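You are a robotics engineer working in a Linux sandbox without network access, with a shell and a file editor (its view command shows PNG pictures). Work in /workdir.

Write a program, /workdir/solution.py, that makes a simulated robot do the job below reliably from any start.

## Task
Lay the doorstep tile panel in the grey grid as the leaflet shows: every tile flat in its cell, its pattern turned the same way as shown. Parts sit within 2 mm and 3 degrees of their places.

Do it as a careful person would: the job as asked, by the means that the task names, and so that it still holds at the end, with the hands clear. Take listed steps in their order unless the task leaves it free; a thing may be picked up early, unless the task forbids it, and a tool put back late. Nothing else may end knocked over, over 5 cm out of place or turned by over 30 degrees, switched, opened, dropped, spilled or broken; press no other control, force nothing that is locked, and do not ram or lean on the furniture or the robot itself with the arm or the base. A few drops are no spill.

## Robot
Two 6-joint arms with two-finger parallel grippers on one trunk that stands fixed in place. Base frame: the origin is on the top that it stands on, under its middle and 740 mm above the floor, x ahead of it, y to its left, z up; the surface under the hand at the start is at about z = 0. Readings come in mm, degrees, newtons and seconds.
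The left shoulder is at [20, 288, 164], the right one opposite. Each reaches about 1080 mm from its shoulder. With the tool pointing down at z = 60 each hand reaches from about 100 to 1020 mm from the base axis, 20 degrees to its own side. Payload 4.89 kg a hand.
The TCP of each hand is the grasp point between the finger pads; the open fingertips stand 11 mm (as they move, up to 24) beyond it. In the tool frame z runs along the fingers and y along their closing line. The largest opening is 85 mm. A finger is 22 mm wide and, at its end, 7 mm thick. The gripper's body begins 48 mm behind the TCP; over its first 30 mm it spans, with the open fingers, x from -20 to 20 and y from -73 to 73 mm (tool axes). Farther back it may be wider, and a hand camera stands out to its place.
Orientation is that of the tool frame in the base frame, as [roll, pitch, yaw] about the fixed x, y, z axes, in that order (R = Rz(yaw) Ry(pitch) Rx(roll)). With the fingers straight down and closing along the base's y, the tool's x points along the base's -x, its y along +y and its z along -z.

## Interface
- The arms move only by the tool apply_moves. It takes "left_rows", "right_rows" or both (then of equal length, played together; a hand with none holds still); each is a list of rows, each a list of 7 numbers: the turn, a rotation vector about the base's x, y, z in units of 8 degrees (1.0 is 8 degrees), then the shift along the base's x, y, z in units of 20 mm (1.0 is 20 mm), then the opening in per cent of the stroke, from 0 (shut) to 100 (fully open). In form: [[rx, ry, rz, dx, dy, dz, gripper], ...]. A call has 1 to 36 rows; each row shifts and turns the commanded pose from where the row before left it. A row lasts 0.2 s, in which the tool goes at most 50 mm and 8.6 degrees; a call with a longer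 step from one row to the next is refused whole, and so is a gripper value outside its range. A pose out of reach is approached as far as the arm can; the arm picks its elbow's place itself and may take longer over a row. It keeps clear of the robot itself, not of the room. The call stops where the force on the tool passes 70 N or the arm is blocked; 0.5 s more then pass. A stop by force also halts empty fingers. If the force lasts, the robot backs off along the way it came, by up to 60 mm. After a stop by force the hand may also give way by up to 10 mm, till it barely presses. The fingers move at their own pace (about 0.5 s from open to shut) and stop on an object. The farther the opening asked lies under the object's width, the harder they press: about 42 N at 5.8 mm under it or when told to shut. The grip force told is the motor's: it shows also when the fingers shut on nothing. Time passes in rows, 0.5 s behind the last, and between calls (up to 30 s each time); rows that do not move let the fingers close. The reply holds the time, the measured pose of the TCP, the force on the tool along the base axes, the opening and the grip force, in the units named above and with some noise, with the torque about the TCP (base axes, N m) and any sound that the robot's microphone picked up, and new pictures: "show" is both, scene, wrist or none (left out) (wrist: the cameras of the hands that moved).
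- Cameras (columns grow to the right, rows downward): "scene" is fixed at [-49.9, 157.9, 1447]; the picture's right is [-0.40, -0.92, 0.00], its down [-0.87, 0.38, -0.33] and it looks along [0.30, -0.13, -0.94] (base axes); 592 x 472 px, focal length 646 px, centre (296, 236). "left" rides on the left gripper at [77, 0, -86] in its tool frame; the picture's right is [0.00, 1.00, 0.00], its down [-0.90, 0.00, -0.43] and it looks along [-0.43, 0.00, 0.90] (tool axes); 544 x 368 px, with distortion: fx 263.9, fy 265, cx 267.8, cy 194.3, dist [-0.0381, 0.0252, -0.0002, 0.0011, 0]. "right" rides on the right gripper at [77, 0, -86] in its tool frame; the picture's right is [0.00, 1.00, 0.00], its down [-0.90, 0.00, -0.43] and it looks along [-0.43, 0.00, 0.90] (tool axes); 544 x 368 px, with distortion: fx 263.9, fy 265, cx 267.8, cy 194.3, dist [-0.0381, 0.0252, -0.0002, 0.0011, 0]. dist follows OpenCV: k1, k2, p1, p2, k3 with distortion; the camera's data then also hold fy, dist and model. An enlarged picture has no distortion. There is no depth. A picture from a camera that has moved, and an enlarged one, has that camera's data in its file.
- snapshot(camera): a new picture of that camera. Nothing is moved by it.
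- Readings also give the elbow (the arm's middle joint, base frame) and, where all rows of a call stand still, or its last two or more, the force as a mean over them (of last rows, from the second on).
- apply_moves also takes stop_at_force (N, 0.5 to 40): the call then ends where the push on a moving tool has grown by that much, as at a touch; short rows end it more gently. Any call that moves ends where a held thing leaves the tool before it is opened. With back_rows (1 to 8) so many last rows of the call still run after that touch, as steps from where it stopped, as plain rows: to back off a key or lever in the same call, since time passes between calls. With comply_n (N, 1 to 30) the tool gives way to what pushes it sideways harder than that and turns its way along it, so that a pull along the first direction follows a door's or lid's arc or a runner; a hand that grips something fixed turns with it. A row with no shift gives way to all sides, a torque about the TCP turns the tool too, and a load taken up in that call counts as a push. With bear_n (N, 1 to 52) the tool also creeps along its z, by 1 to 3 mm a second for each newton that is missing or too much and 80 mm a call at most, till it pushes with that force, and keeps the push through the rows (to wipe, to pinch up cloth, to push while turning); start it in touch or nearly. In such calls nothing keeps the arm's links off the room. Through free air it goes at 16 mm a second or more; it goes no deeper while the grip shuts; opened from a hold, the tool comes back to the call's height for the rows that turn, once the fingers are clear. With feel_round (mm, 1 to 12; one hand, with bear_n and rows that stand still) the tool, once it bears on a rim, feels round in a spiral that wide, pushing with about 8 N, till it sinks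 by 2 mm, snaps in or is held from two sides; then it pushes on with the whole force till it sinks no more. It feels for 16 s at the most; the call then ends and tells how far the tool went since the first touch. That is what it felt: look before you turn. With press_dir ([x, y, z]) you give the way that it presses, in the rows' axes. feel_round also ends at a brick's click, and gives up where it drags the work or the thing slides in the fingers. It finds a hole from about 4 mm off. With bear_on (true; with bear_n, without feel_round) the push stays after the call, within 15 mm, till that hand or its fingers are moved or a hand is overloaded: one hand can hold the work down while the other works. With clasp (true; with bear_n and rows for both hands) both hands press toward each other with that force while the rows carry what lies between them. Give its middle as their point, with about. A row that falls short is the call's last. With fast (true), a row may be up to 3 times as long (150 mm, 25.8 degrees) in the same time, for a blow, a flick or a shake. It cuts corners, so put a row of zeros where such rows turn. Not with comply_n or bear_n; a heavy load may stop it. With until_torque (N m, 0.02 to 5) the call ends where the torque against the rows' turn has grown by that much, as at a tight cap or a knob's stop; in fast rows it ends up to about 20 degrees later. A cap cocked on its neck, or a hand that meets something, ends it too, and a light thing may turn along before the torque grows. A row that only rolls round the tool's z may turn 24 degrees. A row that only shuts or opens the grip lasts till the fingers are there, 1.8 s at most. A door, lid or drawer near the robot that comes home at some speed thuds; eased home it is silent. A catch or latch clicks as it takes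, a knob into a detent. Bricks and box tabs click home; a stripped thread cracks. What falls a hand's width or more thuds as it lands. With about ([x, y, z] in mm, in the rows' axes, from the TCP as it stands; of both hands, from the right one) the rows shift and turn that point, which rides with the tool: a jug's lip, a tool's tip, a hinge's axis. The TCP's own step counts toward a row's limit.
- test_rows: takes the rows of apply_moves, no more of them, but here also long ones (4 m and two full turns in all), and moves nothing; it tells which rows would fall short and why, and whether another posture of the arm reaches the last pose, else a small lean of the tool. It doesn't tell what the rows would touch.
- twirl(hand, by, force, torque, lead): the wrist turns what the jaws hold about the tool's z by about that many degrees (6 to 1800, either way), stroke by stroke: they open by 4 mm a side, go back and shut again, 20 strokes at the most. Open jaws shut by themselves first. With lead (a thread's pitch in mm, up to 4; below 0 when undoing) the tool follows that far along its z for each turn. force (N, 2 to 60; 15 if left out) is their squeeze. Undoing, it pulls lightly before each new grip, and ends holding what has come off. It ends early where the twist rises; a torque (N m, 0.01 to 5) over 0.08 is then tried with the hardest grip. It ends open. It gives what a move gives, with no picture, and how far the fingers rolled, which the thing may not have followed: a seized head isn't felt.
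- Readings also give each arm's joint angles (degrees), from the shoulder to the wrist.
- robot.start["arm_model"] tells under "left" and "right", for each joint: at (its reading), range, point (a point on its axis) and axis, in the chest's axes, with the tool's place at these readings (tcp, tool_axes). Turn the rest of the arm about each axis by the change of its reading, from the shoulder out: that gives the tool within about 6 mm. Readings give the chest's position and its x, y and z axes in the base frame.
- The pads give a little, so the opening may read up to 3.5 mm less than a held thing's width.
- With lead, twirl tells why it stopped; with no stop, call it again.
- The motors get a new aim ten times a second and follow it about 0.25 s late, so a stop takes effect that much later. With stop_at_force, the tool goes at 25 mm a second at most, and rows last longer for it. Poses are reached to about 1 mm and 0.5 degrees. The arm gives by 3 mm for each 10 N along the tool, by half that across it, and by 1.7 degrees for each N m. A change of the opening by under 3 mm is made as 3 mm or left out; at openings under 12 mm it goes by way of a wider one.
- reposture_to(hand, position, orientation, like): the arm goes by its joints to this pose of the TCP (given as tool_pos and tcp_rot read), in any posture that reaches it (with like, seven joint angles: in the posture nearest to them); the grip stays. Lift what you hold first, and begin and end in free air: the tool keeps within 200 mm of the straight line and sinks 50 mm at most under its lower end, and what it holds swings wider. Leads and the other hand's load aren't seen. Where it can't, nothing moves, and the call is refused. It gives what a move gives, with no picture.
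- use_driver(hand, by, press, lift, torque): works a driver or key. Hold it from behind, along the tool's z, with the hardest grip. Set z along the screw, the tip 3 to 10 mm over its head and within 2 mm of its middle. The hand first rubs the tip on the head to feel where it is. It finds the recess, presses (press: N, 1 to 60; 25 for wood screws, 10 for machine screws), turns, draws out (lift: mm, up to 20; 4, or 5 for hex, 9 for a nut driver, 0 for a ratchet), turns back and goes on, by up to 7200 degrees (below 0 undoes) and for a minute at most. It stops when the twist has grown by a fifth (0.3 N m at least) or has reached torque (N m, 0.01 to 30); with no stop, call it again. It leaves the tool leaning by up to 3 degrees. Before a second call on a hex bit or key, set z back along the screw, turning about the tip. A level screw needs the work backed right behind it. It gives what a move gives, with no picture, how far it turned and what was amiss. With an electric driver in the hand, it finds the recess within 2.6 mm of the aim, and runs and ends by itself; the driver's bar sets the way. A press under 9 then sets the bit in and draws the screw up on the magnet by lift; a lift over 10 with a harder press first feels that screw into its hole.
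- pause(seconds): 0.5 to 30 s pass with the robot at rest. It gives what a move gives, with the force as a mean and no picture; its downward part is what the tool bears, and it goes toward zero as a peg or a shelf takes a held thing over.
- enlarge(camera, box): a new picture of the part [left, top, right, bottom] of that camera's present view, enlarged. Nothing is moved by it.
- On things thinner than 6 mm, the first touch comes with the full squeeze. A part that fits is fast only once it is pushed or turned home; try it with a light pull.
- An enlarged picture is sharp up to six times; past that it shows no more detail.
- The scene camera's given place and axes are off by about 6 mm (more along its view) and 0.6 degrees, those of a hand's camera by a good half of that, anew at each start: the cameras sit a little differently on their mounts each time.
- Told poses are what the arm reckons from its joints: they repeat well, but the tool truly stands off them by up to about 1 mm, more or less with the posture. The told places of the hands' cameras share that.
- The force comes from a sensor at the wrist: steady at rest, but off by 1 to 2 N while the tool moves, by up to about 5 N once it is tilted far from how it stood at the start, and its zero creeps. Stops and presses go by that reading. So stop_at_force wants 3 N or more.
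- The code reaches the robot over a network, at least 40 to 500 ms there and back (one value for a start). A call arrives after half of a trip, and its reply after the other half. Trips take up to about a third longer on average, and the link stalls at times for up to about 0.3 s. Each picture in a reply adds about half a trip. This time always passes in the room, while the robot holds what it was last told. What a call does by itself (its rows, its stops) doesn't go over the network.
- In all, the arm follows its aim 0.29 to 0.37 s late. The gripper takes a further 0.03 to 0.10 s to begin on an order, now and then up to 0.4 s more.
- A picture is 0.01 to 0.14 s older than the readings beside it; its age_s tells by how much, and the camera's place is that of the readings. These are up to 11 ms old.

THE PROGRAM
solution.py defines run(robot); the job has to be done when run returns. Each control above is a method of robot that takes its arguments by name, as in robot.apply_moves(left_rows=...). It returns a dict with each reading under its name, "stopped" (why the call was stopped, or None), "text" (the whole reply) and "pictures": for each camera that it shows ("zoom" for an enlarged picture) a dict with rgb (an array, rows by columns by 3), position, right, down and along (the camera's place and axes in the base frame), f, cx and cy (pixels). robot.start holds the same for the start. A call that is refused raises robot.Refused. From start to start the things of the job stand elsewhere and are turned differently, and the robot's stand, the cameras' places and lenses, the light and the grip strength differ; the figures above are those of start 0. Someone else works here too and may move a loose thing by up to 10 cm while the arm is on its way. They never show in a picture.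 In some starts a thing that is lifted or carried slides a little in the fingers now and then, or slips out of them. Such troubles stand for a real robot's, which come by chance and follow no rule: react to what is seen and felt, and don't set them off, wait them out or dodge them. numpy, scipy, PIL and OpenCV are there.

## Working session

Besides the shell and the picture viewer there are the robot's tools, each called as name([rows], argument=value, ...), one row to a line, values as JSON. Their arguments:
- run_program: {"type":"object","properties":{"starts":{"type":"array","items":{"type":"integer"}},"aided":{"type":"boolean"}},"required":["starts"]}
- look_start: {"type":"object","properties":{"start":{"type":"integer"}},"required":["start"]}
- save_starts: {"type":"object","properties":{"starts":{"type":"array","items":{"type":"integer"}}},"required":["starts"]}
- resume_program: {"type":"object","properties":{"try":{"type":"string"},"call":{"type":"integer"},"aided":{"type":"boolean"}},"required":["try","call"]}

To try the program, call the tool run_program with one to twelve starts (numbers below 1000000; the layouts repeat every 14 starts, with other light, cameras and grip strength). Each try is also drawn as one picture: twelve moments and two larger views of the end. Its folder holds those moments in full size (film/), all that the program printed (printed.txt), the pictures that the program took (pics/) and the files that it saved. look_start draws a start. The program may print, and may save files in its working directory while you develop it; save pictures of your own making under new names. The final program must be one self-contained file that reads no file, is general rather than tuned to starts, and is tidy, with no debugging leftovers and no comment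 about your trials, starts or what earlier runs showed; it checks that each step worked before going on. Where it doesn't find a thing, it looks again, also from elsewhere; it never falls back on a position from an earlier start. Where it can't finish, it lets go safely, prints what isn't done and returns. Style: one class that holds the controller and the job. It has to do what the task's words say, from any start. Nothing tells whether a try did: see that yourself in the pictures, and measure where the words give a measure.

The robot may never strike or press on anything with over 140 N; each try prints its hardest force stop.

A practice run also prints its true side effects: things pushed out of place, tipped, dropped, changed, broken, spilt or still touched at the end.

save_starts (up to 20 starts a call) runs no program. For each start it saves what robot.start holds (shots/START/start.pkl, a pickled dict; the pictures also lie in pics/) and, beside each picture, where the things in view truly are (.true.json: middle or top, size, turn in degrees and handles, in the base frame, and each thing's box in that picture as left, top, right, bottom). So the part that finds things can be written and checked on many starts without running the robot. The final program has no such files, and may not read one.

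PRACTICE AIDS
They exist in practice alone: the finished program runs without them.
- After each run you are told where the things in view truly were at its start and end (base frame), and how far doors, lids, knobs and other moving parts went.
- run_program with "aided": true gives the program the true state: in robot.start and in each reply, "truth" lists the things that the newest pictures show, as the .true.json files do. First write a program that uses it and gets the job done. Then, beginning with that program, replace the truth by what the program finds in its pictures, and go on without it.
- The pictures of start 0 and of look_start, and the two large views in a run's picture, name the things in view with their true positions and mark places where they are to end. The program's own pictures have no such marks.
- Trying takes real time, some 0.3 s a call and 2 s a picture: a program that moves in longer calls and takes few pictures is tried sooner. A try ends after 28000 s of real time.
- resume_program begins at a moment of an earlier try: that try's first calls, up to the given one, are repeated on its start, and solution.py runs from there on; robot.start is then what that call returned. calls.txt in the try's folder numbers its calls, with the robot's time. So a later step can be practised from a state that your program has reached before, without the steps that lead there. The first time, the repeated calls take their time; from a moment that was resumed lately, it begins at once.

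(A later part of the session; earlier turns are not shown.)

View /tmp/a.png

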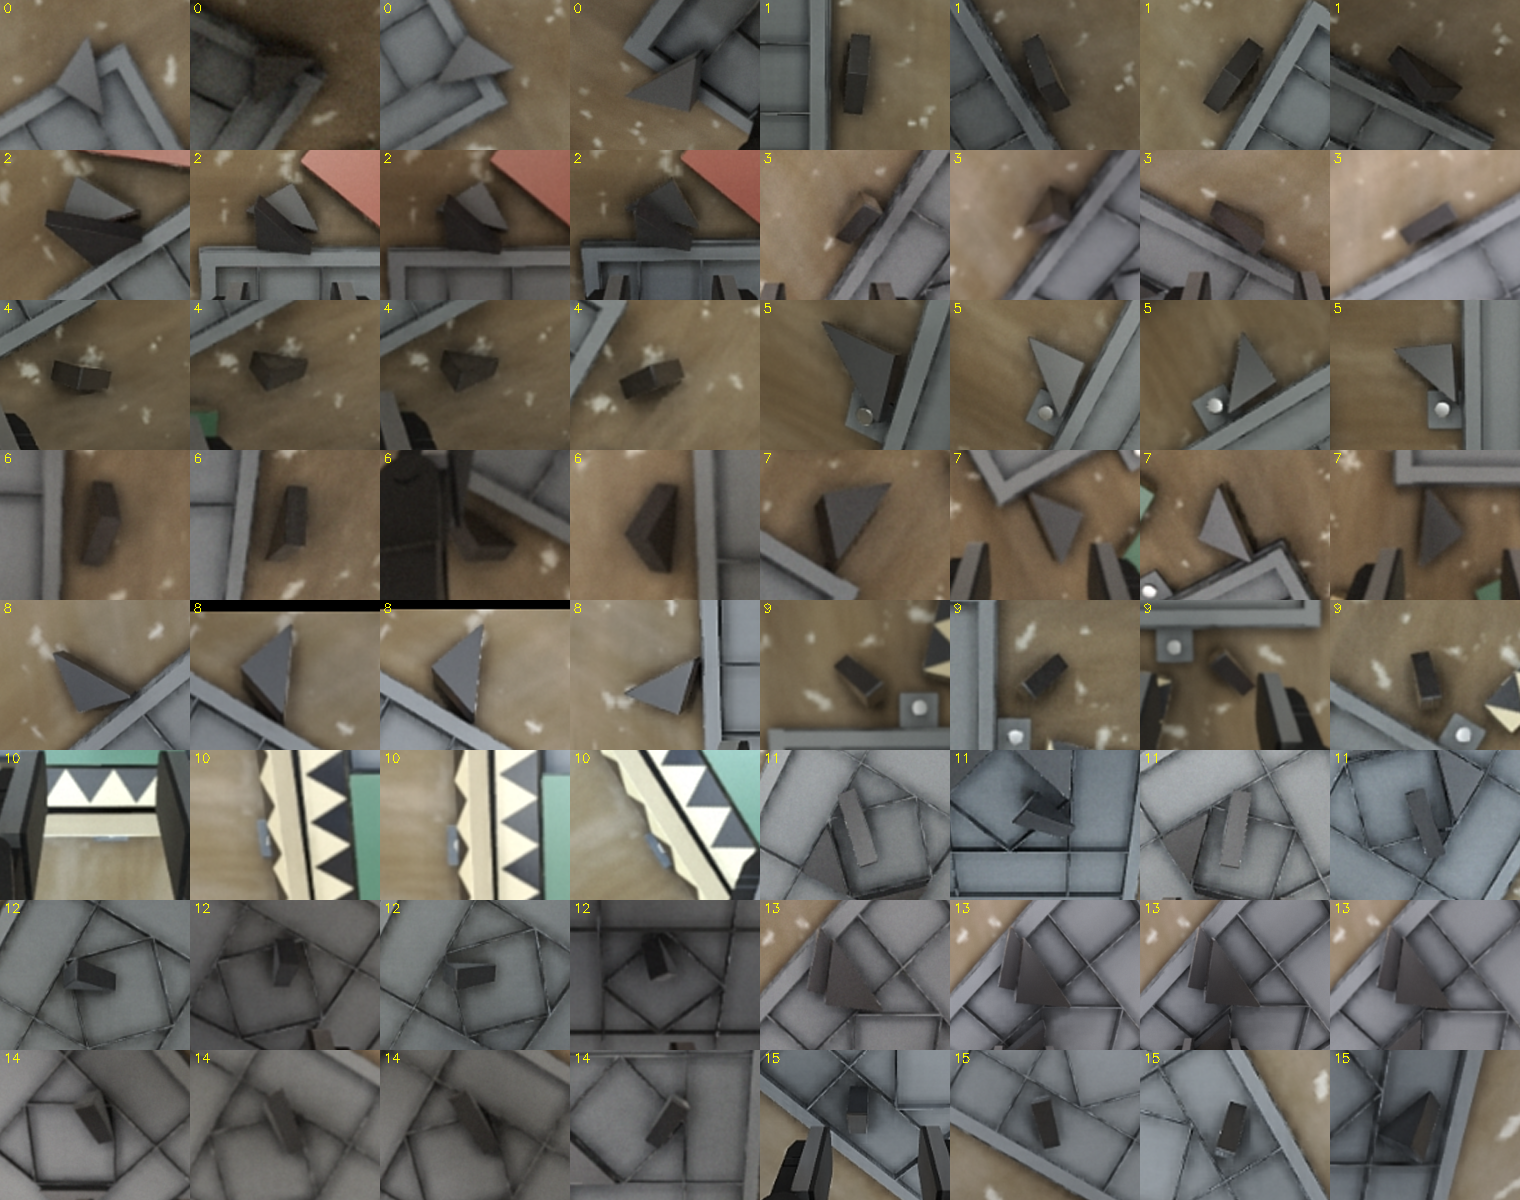

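```bash
cd /workdir/dev; wc -l ?_*.py; cat a_head.py
```

```text
  363 a_head.py
  250 b_vision.py
  296 c_robot.py
  235 d_see.py
  451 e_job.py
 1595 total
"""Lays the doorstep tile panel in its grey grid, step by step as on the leaflet.

The hand cameras find the grid, the leaflet and the tiles. The tiles end 3 mm
apart, so each is held by the top few millimetres of its sides, measured in the
hand, lowered into the mouth of its cell, let go and then inspected.
Lengths are in mm, angles in degrees, poses are 4 x 4 matrices.
"""
import functools
import itertools
from types import SimpleNamespace

import cv2
import numpy as np
from scipy.ndimage import gaussian_filter1d
from scipy.optimize import least_squares
from scipy.spatial.transform import Rotation

# ------------------------------------------------------------------ the robot
SIDE = {"left": 1, "right": -1}
OTHER = {"left": "right", "right": "left"}
UPPER_ARM, FOREARM, WRIST_LINK, WRIST_TO_TCP = 425.0, 392.0, 100.0, 242.0
UPPER_ARM_OFFSET, FOREARM_OFFSET, WRIST_OFFSET = 138.0, 7.0, 134.0
STROKE, FINGER_WIDTH = 85.0, 22.0
ROW_SHIFT, ROW_TURN, MAX_ROWS = 20.0, 8.0, 36
FINGERS_DOWN = np.diag([-1.0, 1.0, -1.0, 1.0])
HIGH = 330.0  # at this height the hand passes over everything on the table

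# Balls (x, y, z, radius) that wrap the camera post between the arms.
POST_BALLS = np.array(
    [(0, 0, 12, 52), (0, 0, 50, 45), (-220, 0, 920, 140)]
    + [(-0.27 * rise, 0, 100 + rise, 22) for rise in range(0, 750, 25)], float)
POST_BAR_CENTRE, POST_BAR_HALF = (-20, 0, 91), (96, 29, 12)

# ----------------------------------------------------------------- the things
THICKNESS = 12.0
TABLE_TILE_TOP = 15.5  # a tile whose top is higher than this lies on something
RIB_TOP, RIB_HEIGHT = 11.0, 5.0
CELL_FLOOR = RIB_TOP - RIB_HEIGHT
LEAFLET_WIDTH, LEAFLET_LENGTH, LEAFLET_LEAN = 420.0, 297.0, 30.0
WORK_AREA = np.array([(-75.0, -625.0), (680.0, 625.0)])
GREY_AGAINST_WOOD = np.array([-0.12, -0.22, 0.0])
BEVEL = 0.2  # by so much a tile's flat top is smaller than its outline
GLINT = 0.6  # finer detail than this along an edge is only glint
RIM = 9.0  # the width of the band around a thing that should look unlike it

# How far each coordinate of pose() may be off when a fit begins.
ON_TABLE = (8, 8, 0.2, 15, 0.1, 0.1)
ANYHOW = (8, 8, 6, 15, 8, 8)
IN_HAND = (3, 3, 0.1, 3, 0.1, 0.1)
IN_SEAT = (1, 1, 0.1, 1, 0.05, 0.05)
GRID_NEARBY = (1.2, 1.2, 0.4, 0.3, 0.1, 0.1)
UNCALIBRATED = (8, 8, 8, 3, 0.6, 0.6)
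MOUNT_SPREAD = (4, 4, 4, 0.4, 0.4, 0.4)
CALIBRATION_SUPPORT = 0.85  # the share of the grid's edges that must fit

# -------------------------------------------------------------------- the job
SURVEY_SPOTS = [(360, 110), (420, 420), (170, 540), (100, 180)]  # and their mirror images
LOOK_BACK = 65.0  # this far back along the fingers, the camera has a tile in mid-picture
FINGER_ROOM = 14.0  # the opening beyond a tile's width
SQUEEZE = 10.0  # the opening asked under a tile's width
SHALLOW_GRIP = 4.0  # how far the fingertips reach down the sides of a tile that is to be laid
TOUCH_FORCE, RUB_FORCE, DRAG_FORCE = 4.0, 6.0, 9.0
DRAG_STROKE = 24
RUB_CIRCLES = (1.5, 1.5, 2.5, 2.5, 3.5, 1.5)
LEANS = (0, 15, 30, -15, 45, -30, 55)
ATTEMPTS = 20  # actions spent on one cell in one round
FRUITLESS_ROUNDS = 3
FELT_FLAT = (-2.5, 0.1)  # where a seated tile's top is felt, from where it should be


# ------------------------------------------------------------------- geometry
def pose(x=0.0, y=0.0, z=0.0, yaw=0.0, pitch=0.0, roll=0.0):
    matrix = np.eye(4)
    matrix[:3, :3] = Rotation.from_euler("ZYX", [yaw, pitch, roll], degrees=True).as_matrix()
    matrix[:3, 3] = x, y, z
    return matrix


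def coordinates(matrix):
    """The arguments of pose() that give this matrix."""
    return np.r_[matrix[:3, 3], Rotation.from_matrix(matrix[:3, :3]).as_euler("ZYX", degrees=True)]


def tool_pose(x, y, z, yaw=0.0, lean=0.0, roll=0.0):
    """The tool pointing down, leaning about the line on which the fingers close."""
    return pose(x, y, z, yaw, lean, roll) @ FINGERS_DOWN


def place(matrix, points):
    return np.asarray(points, float) @ matrix[:3, :3].T + matrix[:3, 3]


def raised(matrix, by):
    return pose(z=by) @ matrix


def wrap(angle, period=360.0):
    return (angle + period / 2) % period - period / 2


def turn_between(start, end):
    return Rotation.from_matrix(end[:3, :3] @ start[:3, :3].T).as_rotvec(degrees=True)


def distance(start, end):
    return np.linalg.norm(end[:3, 3] - start[:3, 3])


def close(start, end, shift, turn):
    return distance(start, end) < shift and np.linalg.norm(turn_between(start, end)) < turn


def straight(start, end, step):
    """Evenly spaced poses on the short way from start to end."""
    turn, shift = turn_between(start, end), end[:3, 3] - start[:3, 3]
    count = int(max(np.linalg.norm(shift) / step, np.linalg.norm(turn) / ROW_TURN)) + 1
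    parts = np.arange(1, count + 1)[:, None] / count
    poses = np.tile(start, (count, 1, 1))
    poses[:, :3, :3] = Rotation.from_rotvec(parts * turn, degrees=True).as_matrix() @ start[:3, :3]
    poses[:, :3, 3] += parts * shift
    return poses


def finger_reach(opening):
    """How far the fingertips stand beyond the TCP; they swing on a link."""
    return np.sqrt(57.05 ** 2 - (opening / 2 - 5) ** 2) - 32.7


def fingertip_height(tool, opening):
    """The height of the fingertips' lowest corner."""
    corners = np.c_[rectangle(FINGER_WIDTH, opening + 14), np.full(4, finger_reach(opening))]
    return place(tool, corners)[:, 2].min()


def hand_balls(opening):
    """Balls in the tool frame that wrap fingers (the first ten), palm, camera and wrist."""
    tip, knuckle = finger_reach(opening), 42 + 0.15 * opening
    finger = [(opening / 2 + 4, tip - 10, 11), (opening / 2 + 7, tip - 28, 13),
              (opening / 2 + 13, -22, 18), (knuckle, -48, 19), (knuckle, -74, 19)]
    balls = [(0, side * y, z, radius) for y, z, radius in finger for side in (1, -1)]
    balls += [(0, 0, -68, 30), (82, 0, -92, 21), (55, 0, -105, 10), (-46, 0, -95, 25)]
    balls += [(0, 0, z, 42) for z in range(-105, -270, -32)]
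    return np.array(balls, float)


def carried(poses, balls):
    """Balls that ride on the tool, at each of its poses."""
    centres = np.einsum("nij,bj->nbi", poses[:, :3, :3], balls[:, :3]) + poses[:, None, :3, 3]
    return np.concatenate([centres, np.broadcast_to(balls[:, 3:], (*centres.shape[:2], 1))], -1)


def ball_gaps(balls, others):
    """For each pose, the least gap between its balls and the others."""
    a, b = balls[..., :3], others[..., :3]
    squared = ((a ** 2).sum(-1)[..., :, None] + (b ** 2).sum(-1)[..., None, :]
               - 2 * a @ np.swapaxes(b, -1, -2))
    gaps = np.sqrt(np.maximum(squared, 0)) - balls[..., :, None, 3] - others[..., None, :, 3]
    return gaps.min((-1, -2))


def box_gaps(balls, box, half):
    """For each pose, the least gap between its balls and a box."""
    outside = np.abs(place(np.linalg.inv(box), balls[..., :3])) - half
    return (np.linalg.norm(np.maximum(outside, 0), axis=-1) - balls[..., 3]).min(-1)


def behind_balls(eye, points, balls):
    """Which points the balls hide from the eye."""
    rays = points - eye
    length = np.linalg.norm(rays, axis=-1, keepdims=True)
    centres = balls[:, :3] - eye
    ahead = (rays / length) @ centres.T
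    nearest = np.clip(ahead, 0, length)
    return ((centres ** 2).sum(-1) - 2 * ahead * nearest + nearest ** 2 < balls[:, 3] ** 2).any(-1)


def behind_solid(eye, points, frame, faces):
    """Which points a convex solid hides; a face is (outward normal, offset) in its frame."""
    to_frame = np.linalg.inv(frame)
    eye = place(to_frame, eye)
    room = faces[:, 3] - faces[:, :3] @ eye
    rate = (place(to_frame, points) - eye) @ faces[:, :3].T
    crossing = room / np.where(abs(rate) < 1e-9, 1e-9, rate)
    enters = np.where(rate <= -1e-9, crossing, 0).max(-1)
    return enters < np.where(rate > -1e-9, crossing, 1).min(-1).clip(max=1)


def box_faces(half):
    return np.c_[np.r_[np.eye(3), -np.eye(3)], np.r_[half, half]]


# ------------------------------------------------- the tiles and their cells
def rectangle(length, width):
    return np.array([(1, 1), (-1, 1), (-1, -1), (1, -1)]) * (length / 2, width / 2)


def disc(x, y, radius):
    angles = np.radians(np.arange(0, 360, 7.5))
    return np.c_[np.cos(angles), np.sin(angles)] * radius + (x, y)


def side_faces(polygon):
    """The sides of a convex, anticlockwise polygon as (outward normal, offset)."""
    along = np.roll(polygon, -1, 0) - polygon
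    normals = np.c_[along[:, 1], -along[:, 0]] / np.linalg.norm(along, axis=1)[:, None]
    return np.c_[normals, np.zeros(len(polygon)), (normals * polygon).sum(1)]


def signed_depth(faces, points):
    """How far points lie inside a polygon's sides (below 0: outside)."""
    sides = faces[faces[:, 2] == 0]
    return (sides[:, 3] - points[..., :2] @ sides[:, :2].T).min(-1)


def paint_at(layers, points):
    paint = np.full(points.shape[:-1], "", "U5")
    inside = signed_depth(side_faces(layers[0][1]), points) > 0
    for colour, polygon in layers:
        paint[inside & (signed_depth(side_faces(polygon), points) > 0)] = colour
    return paint


def edge_marks(layers, spacing):
    """Points on the outline and the pattern's edges, with normals and the colour they leave."""
    points, normals, colours = [], [], []
    for index, (_, polygon) in enumerate(layers):
        lengths = np.linalg.norm(np.roll(polygon, -1, 0) - polygon, axis=1)
        starts = np.r_[0, np.cumsum(lengths)]
        for run in np.arange(spacing / 2, starts[-1], spacing):
            side = np.searchsorted(starts, run) - 1
            normal = side_faces(polygon)[side, :2]
            tangent = np.array([-normal[1], normal[0]])
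            point = polygon[side] + (run - starts[side]) * tangent
            normal = normal if index == 0 else -normal
            beside = point + np.outer((-spacing / 2, 0, spacing / 2), tangent)
            before, after = (set(paint_at(layers, beside + way * normal)) for way in (-1.2, 1.2))
            if len(before) == len(after) == 1 and before != after and before != {""} \
                    and (index == 0 or after != {""}):
                points.append([*point, 0])
                normals.append([*normal, 0])
                colours += before
    return np.array(points), np.array(normals), np.array(colours)


def flat_shape(layers, period, grips=(), thickness=THICKNESS, spacing=2.5, bevel=BEVEL):
    """A prism whose top, at z = 0, is painted in layers; the first layer is its outline.

    It looks the same again after turning by the period. A grip is the yaw of a tool
    that holds it by two opposite sides.
    """
    layers = [(colour, np.array(polygon, float)) for colour, polygon in layers]
    outline = layers[0][1]
    points, normals, leaves = edge_marks(layers, spacing)
    length, width = np.ptp(outline, axis=0)
    return SimpleNamespace(
        layers=layers, colours=list(dict.fromkeys(colour for colour, _ in layers)),
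        corners=np.c_[outline, np.zeros(len(outline))], length=length, width=width,
        radius=np.linalg.norm(outline, axis=1).max(), period=period, grips=grips,
        faces=np.r_[side_faces(outline), [(0, 0, 1, 0), (0, 0, -1, thickness)]],
        points=points, normals=normals, leaves=leaves, spacing=spacing, bevel=bevel)


TWO_WAYS, FOUR_WAYS = (0, 180), (0, 90, 180, 270)
PETALS = [("blue", disc(x, y, 9.65)) for x, y in rectangle(22.6, 22.6)]
TEETH = [("black", [(x - 13.75, -12.5), (x + 13.75, -12.5), (x, 10)]) for x in np.arange(-2.5, 3) * 27.5]
SHAPES = {
    "triangle": flat_shape([("black", [(-26.08, -13.04), (26.08, -13.04), (0, 13.04)])], 360, TWO_WAYS),
    "flower": flat_shape([("cream", rectangle(56.4, 56.4)), *PETALS, ("cream", disc(0, 0, 7.8)),
                          ("red", disc(0, 0, 5.15))], 90, FOUR_WAYS),
    "green oblong": flat_shape([("green", rectangle(81, 39))], 180, TWO_WAYS),
    "red oblong": flat_shape([("red", rectangle(81, 39))], 180, TWO_WAYS),
    "sawtooth": flat_shape([("cream", rectangle(165, 25)), *TEETH], 360, TWO_WAYS),
    "fan": flat_shape([("cream", rectangle(39, 39)), ("blue", disc(19.5, 19.5, 34.3)),
                       ("cream", disc(19.5, 19.5, 22.6)), ("red", disc(19.5, 19.5, 14.8))], 360, FOUR_WAYS),
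    "grid": flat_shape([("grey", rectangle(242.4, 186.8)), ("floor", rectangle(224, 168))], 180,
                       thickness=RIB_TOP, spacing=6.0, bevel=0.0),
}
TILES = [kind for kind in SHAPES if kind != "grid"]
GRID, GRID_LUGS = SHAPES["grid"], side_faces(rectangle(290, 26))

# The leaflet's order: (tile, its top's pose over the middle of the grid's upper face).
SEATED = THICKNESS - RIB_HEIGHT
PANEL = (
    [("triangle", pose(yaw=yaw) @ pose(0, 44.24, SEATED)) for yaw in (45, 135, 225, 315)]
    + [("flower", pose(0, 0, SEATED, 45))]
    + [("green oblong", pose(yaw=yaw) @ pose(0, 63, SEATED)) for yaw in (90, 270)]
    + [("red oblong", pose(yaw=yaw) @ pose(0, 63, SEATED)) for yaw in (0, 180)]
    + [("sawtooth", pose(yaw=yaw) @ pose(0, 98, SEATED)) for yaw in (90, 270)]
    + [("fan", pose(yaw=yaw) @ pose(63, 63, SEATED)) for yaw in (0, 90, 180, 270)])


def panel_shape(laid):
    """The grid with the laid tiles, whose edges are clearer than its own unless they are black."""
    tiles = [(SHAPES[tile.kind], tile.cell) for tile in laid if tile.kind != "triangle"]
    marks = [(GRID.points, GRID.normals, GRID.leaves)]
    marks += [(place(cell, shape.points[::3]), shape.normals[::3] @ cell[:3, :3].T, shape.leaves[::3])
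              for shape, cell in tiles]
    points, normals, leaves = map(np.concatenate, zip(*marks))
    return SimpleNamespace(**{**vars(GRID), "points": points, "normals": normals, "leaves": leaves, "spacing": 4})


def around(frame, reach):
    return frame[:2, 3] + [[-reach], [reach]]


def same_looks(frame, period):
    return [frame @ pose(yaw=yaw) for yaw in range(0, 360, period)]


def nearest_turn(frame, like, period):
    return min(same_looks(frame, period), key=lambda turned: np.linalg.norm(turn_between(turned, like)))


def depth_in(tile, points):
    return signed_depth(SHAPES[tile.kind].faces, place(np.linalg.inv(tile.pose), points))


def tile_at(kind, frame):
    return SimpleNamespace(kind=kind, pose=frame)


def on_table(tile):
    return tile.pose[2, 3] < TABLE_TILE_TOP


def seen_at(height, view, tile):
    """The level tile at that height which would show in the same spot of the picture."""
    eye, middle = view.camera[:3, 3], tile.pose[:3, 3]
    spot = eye + (middle - eye) * (eye[2] - height) / (eye[2] - middle[2])
    return tile_at(tile.kind, pose(*spot, coordinates(tile.pose)[3]))


def alike(tile, other, shift, turn):
    turned = nearest_turn(tile.pose, other.pose, SHAPES[tile.kind].period)
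    return tile.kind == other.kind and close(turned, other.pose, shift, turn)


def collide(tile, other):
    """Whether two tiles can't both be where they are thought to be."""
    inside = max(depth_in(one, place(two.pose, 0.7 * SHAPES[two.kind].points)).max()
                 for one, two in ((tile, other), (other, tile)))
    return inside > 2 and abs(tile.pose[2, 3] - other.pose[2, 3]) < 3.5


def corner_shifts(kind, frame, goal):
    return place(frame, SHAPES[kind].corners) - place(goal, SHAPES[kind].corners)


def aside(kind, frame, goal):
    """How far the worst corner lies beside its place."""
    return np.linalg.norm(corner_shifts(kind, frame, goal)[:, :2], axis=1).max()


def carry_height(kind):
    """Of a carried tile's underside: clear of laid tiles, yet low, so that a fall does little."""
    return 21 + SHAPES[kind].length / 22


def spine(kind, count):
    """Points along the middle of a tile's top, each about half its width from its ends."""
    shape = SHAPES[kind]
    return np.outer(np.linspace(-1, 1, count), ((shape.length - shape.width) / 2, 0, 0))
```

```bash
cd /workdir/dev; cat e_job.py
```

```text
    # ----------------------------------------------------------- planning
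    def grasp_pose(self, tile, grip, lean):
        """The tool pose whose open fingertips straddle a tile down to its underside."""
        opening = SHAPES[tile.kind].width + FINGER_ROOM
        tool = tool_pose(0, 0, 0, grip, lean) @ pose(np.sign(lean) * 6, 0, 5 - finger_reach(opening))
        return tile.pose @ raised(tool, -THICKNESS - fingertip_height(tool, opening))

    def hindrance(self, tile, tool):
        """How far above that pose the things around a tile would stop the open fingers."""
        opening = SHAPES[tile.kind].width + FINGER_ROOM
        sides = np.outer((1, -1), opening / 2 + np.array([0, 4.5, 9])).ravel()
        heights = finger_reach(opening) - np.arange(0, 30, 6)
        points = place(tool, list(itertools.product((-11, 0, 11), sides, heights)))
        return max((self.relief(points, 1.5, tile) - points[:, 2]).max(), 0)

    def room(self, hand, tools, opening):
        """The clearance of these poses once the other hand is parked."""
        return self.clearance(hand, tools, opening, self.parking(OTHER[hand]))

    def safe(self, hand, tools, opening):
        return self.room(hand, tools, opening) > 0

    def seat_poses(self, hand, kind, cell, in_hand, margin=0):
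        """The safe tool poses that put a tile, held in that way, into a cell."""
        seats = same_looks(self.grid[hand] @ cell, SHAPES[kind].period)
        tools = np.array(seats) @ np.linalg.inv(in_hand)
        return list(tools[self.room(hand, tools, SHAPES[kind].width + FINGER_ROOM) > margin])

    def plan_grasp(self, tile, cell, hand, grip, lean):
        """One way to grasp a tile, or None. A direct one serves to lay it, the others to move it."""
        tool = self.grasp_pose(tile, grip, lean)
        room = self.room(hand, [tool, raised(tool, 25), tool @ pose(z=-LOOK_BACK)],
                         SHAPES[tile.kind].width + FINGER_ROOM).min()
        hindrance = self.hindrance(tile, tool) if room > 0 else np.inf
        if hindrance > (2.5 if on_table(tile) else THICKNESS - 3):
            return None
        seats = []
        if lean == 0 and on_table(tile) and (hand, grip, lean) not in self.shunned:
            seats = self.seat_poses(hand, tile.kind, cell, np.linalg.inv(tool) @ tile.pose, 15)[:1]
        stops = [self.unwound(hand, stop) for stop in [self.tool(hand), tool, *seats]]
        ways = np.abs(np.diff(stops, axis=0)).sum(0)
        effort = ways[:2].sum() + 2 * ways[3] + 400 * LEANS.index(lean) + 200 * hindrance + 50 * max(10 - room, 0)
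        effort += (0 if seats else 2000) + (0 if self.parked(OTHER[hand]) else 500)
        return SimpleNamespace(hand=hand, way=(hand, grip, lean), tool=tool, room=room,
                               direct=bool(seats), effort=effort)

    def plan_grasps(self, tile, cell, leans=LEANS):
        ways = itertools.product(self.grid, SHAPES[tile.kind].grips, leans)
        return filter(None, (self.plan_grasp(tile, cell, *way) for way in ways))

    def press_pose(self, point, yaw, lean=0):
        """The tool pose that sets the lowest part of the shut fingertips on a point."""
        return tool_pose(*point, yaw, lean) @ pose(np.sign(lean) * FINGER_WIDTH / 2, 0, -finger_reach(0))

    def free_shifts(self, tile):
        """The shifts along which a tile can slide to open table, the shortest first."""
        rim, shifts = place(tile.pose, SHAPES[tile.kind].points), []
        stands = np.array([self.base[hand][:2] for hand in SIDE] + [(0, 0)])

        def from_stands(points):
            return np.linalg.norm(points[:, None, :2] - stands, axis=-1).min()

        for heading in range(0, 360, 15):
            for length in range(8, 200, 8):
                shift = pose(yaw=heading)[:3, 0] * length
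                if self.relief(rim + shift, 1, tile).any() or from_stands(rim + shift) < min(from_stands(rim), 90):
                    break
                if length % DRAG_STROKE == 0 and not self.relief(rim + shift, 5, tile).any():
                    shifts.append(shift)
        return sorted(shifts, key=np.linalg.norm)

    def plan_drags(self, tile, cell):
        """Ways (hand, tool pose on the tile, shift) to drag a tile to where it can be grasped."""
        middle = place(tile.pose, SHAPES[tile.kind].corners.mean(0))
        presses = []
        for lean, yaw, hand in itertools.product((*LEANS, 60), range(0, 360, 15), self.grid):
            press = self.press_pose(middle, yaw, lean)
            press[:2, 3] -= press[:2, 2] * SHAPES[tile.kind].width / 4  # toward the near edge
            room = self.room(hand, [press, raised(press, 25), press @ pose(z=-LOOK_BACK)], 30).min()
            if room > 0:
                presses.append((abs(lean) / 20 - min(room, 15) + 2 * self.random.random(), hand, press))
        presses.sort(key=lambda option: option[0])
        others = self.loose
        for shift in self.free_shifts(tile) if presses else []:
            self.forget(tile)
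            useful = all(any(self.plan_grasps(tile_at(tile.kind, pose(*part * shift) @ tile.pose), cell))
                         for part in (1, 0.7))
            self.loose = others
            for _, hand, press in presses if useful else []:
                if self.safe(hand, straight(press, pose(*shift) @ press, 15), 30).all():
                    yield hand, press, shift

    # ----------------------------------------------------------- handling
    def touch_down(self, hand, goal, beyond=4.0):
        """Lowers the tool, at the end slowly, till it touches; gives the fingertips' height."""
        slow = raised(goal, 4)
        poses = [*straight(self.tool(hand), slow, 5), *straight(slow, raised(goal, -beyond), 1)]
        if self.play(hand, poses, stop_at_force=TOUCH_FORCE):
            return None
        return fingertip_height(self.tool(hand), self.width(hand))

    def settle(self, hand, goal, good):
        """The arm lands a little differently each time: bobs up and down till it lands well."""
        for attempt in range(25):
            tool = self.tool(hand)
            turned_well, placed_well = good(tool, 1 + attempt / 12)
            if turned_well and placed_well:
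                return
            aim, lifted = tool.copy(), raised(tool, 2)
            aim[:3, 3] += 0.7 * (goal - tool)[:3, 3]
            if not turned_well:
                aim[:3, :3] = goal[:3, :3]
                lifted = lifted @ pose(yaw=0.7 * (-1) ** attempt, pitch=0.5)
            if not self.play(hand, [lifted, *straight(raised(aim, 2), aim, 0.7)]):
                return

    def withdraw(self, hand):
        """Draws the fingers back to where the camera sees what they have left."""
        tool = raised(self.tool(hand), 20)
        self.play(hand, [*straight(self.tool(hand), tool, 7), *straight(tool, tool @ pose(z=20 - LOOK_BACK), 25)])

    def holding(self, hand):
        held = self.held[hand]
        return held is not None and abs(self.width(hand) - SHAPES[held.kind].width + 1) < 3.5

    def let_go(self, hand):
        """Opens the fingers and draws them back; gives the tile's pose as it was left."""
        if not self.holding(hand):
            print(f"Lost hold of a tile ({self.held[hand].kind}).")
        held, self.held[hand] = self.held[hand], None
        left = self.tool(hand) @ held.in_hand
        self.last_seen = left[:3, 3]
        self.set_opening(hand, SHAPES[held.kind].width + 8)
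        self.withdraw(hand)
        return left

    def put_down(self, hand):
        """Lowers the held tile onto whatever is under it and lets it go."""
        if self.holding(hand):
            height = (self.tool(hand) @ self.held[hand].in_hand)[2, 3] - THICKNESS
            self.touch_down(hand, raised(self.tool(hand), -height))
        return self.let_go(hand)

    def approach(self, hand, tile, tool):
        """Brings the hand near a tile and measures that anew; gives None if either fails."""
        self.park(OTHER[hand])
        descent = [raised(tool, height) for height in (25, 4, -3)]
        if not (self.go(hand, tool @ pose(z=-LOOK_BACK)) and self.in_reach(hand, descent)):
            return None
        found = self.examine(hand, tile)
        if found is None:
            self.last_seen = tile.pose[:3, 3]
        return found

    def pick(self, tile, cell, plan):
        """Takes a tile up; gives the plan as it was carried out, or None if the hand is empty."""
        hand, shape, expected = plan.hand, SHAPES[tile.kind], plan.tool
        self.opening[hand] = shape.width + FINGER_ROOM
        tile = self.approach(hand, tile, plan.tool)
        plan = tile and self.plan_grasp(tile, cell, *plan.way)
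        if not plan or not close(plan.tool, expected, 20, 20):
            return None
        self.slide(hand, raised(plan.tool, 25), rest=0)
        touched = self.touch_down(hand, plan.tool, 4 if on_table(tile) else 0) is not None
        short = self.tool(hand)[2, 3] - plan.tool[2, 3]
        if (not touched or abs(short) > 4) if on_table(tile) else short > THICKNESS - 2:
            self.withdraw(hand)
            return None
        frame = raised(tile.pose, short) if on_table(tile) else tile.pose
        growth = fingertip_height(plan.tool, self.width(hand)) - fingertip_height(plan.tool, shape.width)
        tool = raised(plan.tool, short + growth + (THICKNESS - SHALLOW_GRIP if plan.direct else 1.2))
        self.slide(hand, tool)
        self.settle(hand, tool, lambda now, slack: (True, abs(now[2, 3] - tool[2, 3]) < 0.3 * slack))
        self.set_opening(hand, shape.width - SQUEEZE)
        in_hand = np.linalg.inv(self.tool(hand)) @ frame
        balls = np.c_[place(in_hand, spine(tile.kind, 7)), np.full(7, 0.7 * shape.width)]
        self.held[hand] = SimpleNamespace(kind=tile.kind, in_hand=in_hand, balls=balls)
        self.forget(tile)
        if self.holding(hand):
            lowest = place(frame, shape.corners)[:, 2].min() - THICKNESS
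            self.slide(hand, raised(self.tool(hand), max(carry_height(tile.kind) - lowest, 15)), 7)
        if not self.holding(hand):
            self.let_go(hand)
            return None
        return plan

    def stage(self, hand, cell):
        """Sets the held tile down on open table, where it can be taken up for laying."""
        held = self.held[hand]
        now = self.tool(hand) @ held.in_hand
        level = pose(z=THICKNESS, yaw=coordinates(now)[3])
        spots = level_points([(130, -500), (470, 500)], 0, 20).reshape(-1, 3)
        spots = spots[(self.relief(spots, 30) == 0) & (np.hypot(*(spots - now[:3, 3]).T[:2]) > 35)]
        options = [(np.linalg.norm(spot - now[:3, 3]) + abs(turn), pose(*spot, turn) @ level)
                   for spot in spots for turn in (0, 45, -45, 90, -90)]
        refusals = 0
        for _, frame in sorted(options, key=lambda option: option[0]):
            tile, tool = tile_at(held.kind, frame), frame @ np.linalg.inv(held.in_hand)
            if (self.relief(place(frame, SHAPES[held.kind].points), 22).any()
                    or not self.safe(hand, [tool, raised(tool, 25), tool @ pose(z=-LOOK_BACK)], STROKE).all()
                    or not any(plan.direct and plan.room > 10 for plan in self.plan_grasps(tile, cell, [0]))):
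                continue
            refusals += 1
            if self.go(hand, raised(tool, carry_height(held.kind))) or refusals == 5 or not self.holding(hand):
                break
        if self.holding(hand):
            self.loose.append(tile_at(held.kind, self.put_down(hand)))
        else:
            self.let_go(hand)

    def rub(self, hand, press, shifts, force, unless_under=0.0):
        """Feels for a tile with the shut fingertips and, pressed on it, slides through the shifts.

        Gives the last height of the fingertips, or None if they met nothing.
        """
        opening, self.opening[hand], height = self.opening[hand], 0.0, None
        if self.go(hand, raised(press, 25)):
            self.set_opening(hand, 0)
            height = self.touch_down(hand, press, fingertip_height(press, 0) - THICKNESS + 3)
            if height is not None and height > unless_under:
                start = self.tool(hand)
                self.play(hand, [start] * 5 + [pose(*shift) @ start for shift in shifts],
                          bear_n=force, press_dir=[0, 0, -1])
                height = fingertip_height(self.tool(hand), 0)
            self.withdraw(hand)
        self.set_opening(hand, opening)
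        return height

    def drag(self, tile, cell):
        """Drags a tile that the fingers can't get around one stroke toward where they can."""
        for hand, press, shift in itertools.islice(self.plan_drags(tile, cell), 4):
            self.opening[hand] = 30.0
            found = self.approach(hand, tile, press)
            if found and distance(found.pose, tile.pose) < 6:
                shift = shift * DRAG_STROKE / np.linalg.norm(shift)
                self.rub(hand, press, np.outer(np.linspace(0, 1, 10), shift), DRAG_FORCE)
                self.forget(found)
                self.last_seen = found.pose[:3, 3] + shift
                self.examine(hand, tile_at(tile.kind, pose(*shift) @ found.pose))
            if not any(other is tile for other in self.loose):
                return
        self.remeasure(tile)

    # ------------------------------------------------------------- laying
    def measure_held(self, hand):
        """Measures how the tile sits in the fingers; tells whether it could."""
        held = self.held[hand]
        expected = self.tool(hand) @ held.in_hand
        view = self.look_closely(hand, held.kind, expected, 8)
        fit = fit_shape([view], SHAPES[held.kind], expected, IN_HAND, (3, 2, 1.2, 1), feet=True)
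        if fit.support > 0.75:
            held.in_hand = np.linalg.inv(view.tool) @ fit.pose
        return fit.support > 0.75

    def insert(self, hand, cell):
        """Lowers the held tile into the mouth of its cell; tells whether it got there."""
        held = self.held[hand]
        over, mouth = carry_height(held.kind) - CELL_FLOOR, RIB_HEIGHT + 2.5
        tools = self.by_turn(hand, self.seat_poses(hand, held.kind, cell, held.in_hand))
        if not any(self.holding(hand) and self.go(hand, raised(tool, over)) for tool in tools):
            return False
        for height in (over, mouth):
            if not self.holding(hand):
                return False
            seat = self.sight_grid(hand) @ cell
            clear = self.measure_held(hand)
            seat = nearest_turn(seat, self.tool(hand) @ held.in_hand, SHAPES[held.kind].period)
            tool = seat @ np.linalg.inv(held.in_hand)
            clear = clear and self.safe(hand, tool, self.opening[hand])[0]
            if clear and height == over:
                clear = (self.slide(hand, raised(tool, THICKNESS + 4))
                         and self.slide(hand, raised(tool, mouth), 2, stop_at_force=TOUCH_FORCE))
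            if not clear:
                self.slide(hand, raised(self.tool(hand), over - mouth), 7)
                return False

        def good(now, slack):
            shifts = corner_shifts(held.kind, now @ held.in_hand, seat)
            mean = shifts.mean(0)
            return np.abs(shifts - mean).max() < 0.25 * slack, np.hypot(*mean[:2]) < 0.3 * slack

        self.settle(hand, raised(tool, mouth), good)
        if self.holding(hand):
            depth = self.tool(hand)[2, 3] - tool[2, 3] + 1
            self.slide(hand, raised(self.tool(hand), -depth), 0.5, stop_at_force=TOUCH_FORCE)
        return True

    def inspect(self, hand, kind, seat):
        """A close view of a cell, and how well it shows its tile lying flat there (0 to 1)."""
        view = self.look_closely(hand, kind, seat, 12)
        view.tiles = []
        fit = fit_shape([view], SHAPES[kind], seat, IN_SEAT, (2, 1.2, 1))
        return view, fit.support * (fit.shown > 0.5 and aside(kind, fit.pose, seat) < 1.6)

    def press_home(self, hand, kind, frame, seat, radius, by_an_end=False):
        """Presses on a tile and, if it stands too high, rubs it toward its seat and round in circles.

        Tells whether its middle is then as low as a seated tile's; gives None if the cell holds no tile.
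        """
        points = spine(kind, 3) + SHAPES[kind].corners.mean(0) / 2
        misses = (place(seat, points) - place(frame, points)) * (1, 1, 0)
        askew = by_an_end and np.linalg.norm(misses[0] - misses[2]) > 1.5
        spot = np.linalg.norm(misses, axis=1).argmax() if askew else 1
        presses = [self.press_pose(place(frame, points[spot]), yaw) for yaw in range(0, 360, 45)]
        presses = self.by_turn(hand, [press for press in presses
                                      if self.safe(hand, [press, raised(press, 25)], self.width(hand)).all()])
        circles = np.c_[np.tile(disc(0, 0, radius)[::6], (2, 1)), np.zeros(16)]
        shifts = np.r_[np.outer(np.linspace(0, 1, 6), misses[spot]), misses[spot] + circles, [misses[spot]]]
        low, high = self.grid[hand][2, 3] + SEATED + np.array(FELT_FLAT)
        height = self.rub(hand, presses[0], shifts, RUB_FORCE, high) if presses else None
        if height is None or not low < height < low + THICKNESS:
            return None
        return height < high and not askew

    def bed_in(self, hand, kind, cell):
        """Beds a tile in its cell; tells whether it is both felt and seen to lie right."""
        felt_flat = False
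        for attempt, radius in enumerate(RUB_CIRCLES):
            seat = self.sight_grid(hand) @ cell
            view, likeness = self.inspect(hand, kind, seat)
            if felt_flat and likeness > 0.6:
                return True
            frame = None if likeness > 0.9 else self.triangulate(view, kind, [raised(seat, 3)])
            frame = seat if frame is None else nearest_turn(frame, seat, SHAPES[kind].period)
            if aside(kind, frame, seat) > 12:
                frame = seat
            felt_flat = self.press_home(hand, kind, frame, seat, radius, attempt % 2 == 1)
            if felt_flat is None:
                break
            if felt_flat and (likeness > 0.9 or kind == "triangle"):  # it fits its cell in one way only
                return True
        return False

    # ------------------------------------------------------------ the job
    def prepare(self):
        """Finds leaflet, grid and tiles and calibrates the cameras; tells whether work can begin."""
        for hand in SIDE:
            self.rise(hand)
        for hand in SIDE:
            self.park(hand)
        for hand, y, lean in (("left", 0, -5), ("right", -80, 5), ("left", 80, 5), ("right", 0, -5)):
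            self.park(OTHER[hand])
            if self.go(hand, self.aimed(hand, np.array([540.0, y, 40]), 480, 0, lean)):
                if self.find_leaflet(self.look(hand)):
                    break
        if not any(self.find_grid(hand, (x, side * y)) for x, y in SURVEY_SPOTS for hand, side in SIDE.items()):
            return False
        for hand, side in SIDE.items():
            if any(self.calibrate(hand, reach) for reach in (240, 280, 220)):
                for x, y in SURVEY_SPOTS:
                    self.survey(hand, (x, side * y), 450, TILES)
        if self.grid:
            self.search(TILES)
        return bool(self.grid)

    def choose(self, kind, cell, tried):
        """The loose tile and the plan that promise most; a plan of None means to drag it."""
        options = []
        for tile in self.loose:
            if tile.kind == kind:
                for plan in [*self.plan_grasps(tile, cell), None]:
                    way = plan and plan.way
                    failures = sum(way == other and distance(tile.pose, frame) < 20 for other, frame in tried)
                    effort = (plan.effort if plan else 7000) + 2500 * failures - (0 if on_table(tile) else 8000)
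                    options.append((effort, tile, plan))
        return min(options, key=lambda option: option[0])[1:] if options else (None, None)

    def lay(self, kind, cell):
        """Gets a tile of that kind into a cell; tells whether it was found to lie right there."""
        tried, self.shunned, searched_in_vain = [], [], False
        for _ in range(ATTEMPTS):
            if not searched_in_vain:
                self.search([kind])
                searched_in_vain = self.missing(kind) > 0
            tile, plan = self.choose(kind, cell, tried)
            if tile is None or len(self.shunned) == 3:
                break
            tried.append((plan and plan.way, tile.pose))
            if len(tried) == 1 and alike(tile, tile_at(kind, self.site @ cell), 8, 15):
                self.forget(tile)
                if self.mend(min(self.grid, key=self.parked), kind, cell):
                    return True
            elif plan is None:
                self.drag(tile, cell)
            elif plan := self.pick(tile, cell, plan):
                hand = plan.hand
                if not (plan.direct and self.insert(hand, cell)) and self.holding(hand):
                    if plan.direct:
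                        self.shunned.append(plan.way)
                    self.stage(hand, cell)
                elif distance(self.let_go(hand), self.site @ cell) < 30 and self.bed_in(hand, kind, cell):
                    return True
        return False

    def mend(self, hand, kind, cell):
        """Goes to a tile that lies about in its cell and beds it in; tells whether that worked."""
        self.last_seen = (self.site @ cell)[:3, 3]
        return self.peer(hand, self.last_seen, 190, SHAPES[kind].radius) and self.bed_in(hand, kind, cell)

    def check_panel(self):
        """Looks at every laid tile once more, feels the doubtful ones and strikes off the wrong ones."""
        hand = min(self.grid, key=self.parked)
        self.peer(hand, self.site[:3, 3], 270, 130)
        grid = self.sight_grid(hand)
        doubtful = [tile for tile in self.laid
                    if tile.kind == "triangle" or self.inspect(hand, tile.kind, grid @ tile.cell)[1] < 0.8]
        for tile in doubtful:
            seat = grid @ tile.cell
            felt_flat = tile.kind == "triangle" and self.press_home(hand, tile.kind, seat, seat, RUB_CIRCLES[0])
            if not (felt_flat or self.mend(hand, tile.kind, tile.cell)):
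                self.laid = [other for other in self.laid if other is not tile]

    def open_cells(self):
        return [(kind, cell) for kind, cell in PANEL if not any(tile.cell is cell for tile in self.laid)]

    def work(self):
        """Fills the cells in the leaflet's order, then checks them and mends what is amiss."""
        if not self.prepare():
            print("The grid could not be found and measured.")
            return
        most, fruitless = 0, 0
        while self.open_cells() and fruitless < FRUITLESS_ROUNDS:
            for kind, cell in self.open_cells():
                if not self.lay(kind, cell):
                    break
                self.laid.append(SimpleNamespace(kind=kind, pose=self.site @ cell, cell=cell))
            self.check_panel()
            fruitless += len(self.laid) <= most
            most = max(most, len(self.laid))

    def clear_hands(self):
        for hand in SIDE:
            if self.held[hand] is not None:
                self.put_down(hand)
        for hand in SIDE:
            if not self.park(hand):
                self.rise(hand)

    def run(self):
        for part in (self.work, self.clear_hands):
            try:
                part()
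            except (self.robot.Refused, ValueError, cv2.error) as trouble:
                print("Had to break off:", trouble)
        if self.open_cells():
            print("Not laid:", ", ".join(kind for kind, _ in self.open_cells()))


def run(robot):
    TileLayer(robot).run()
```

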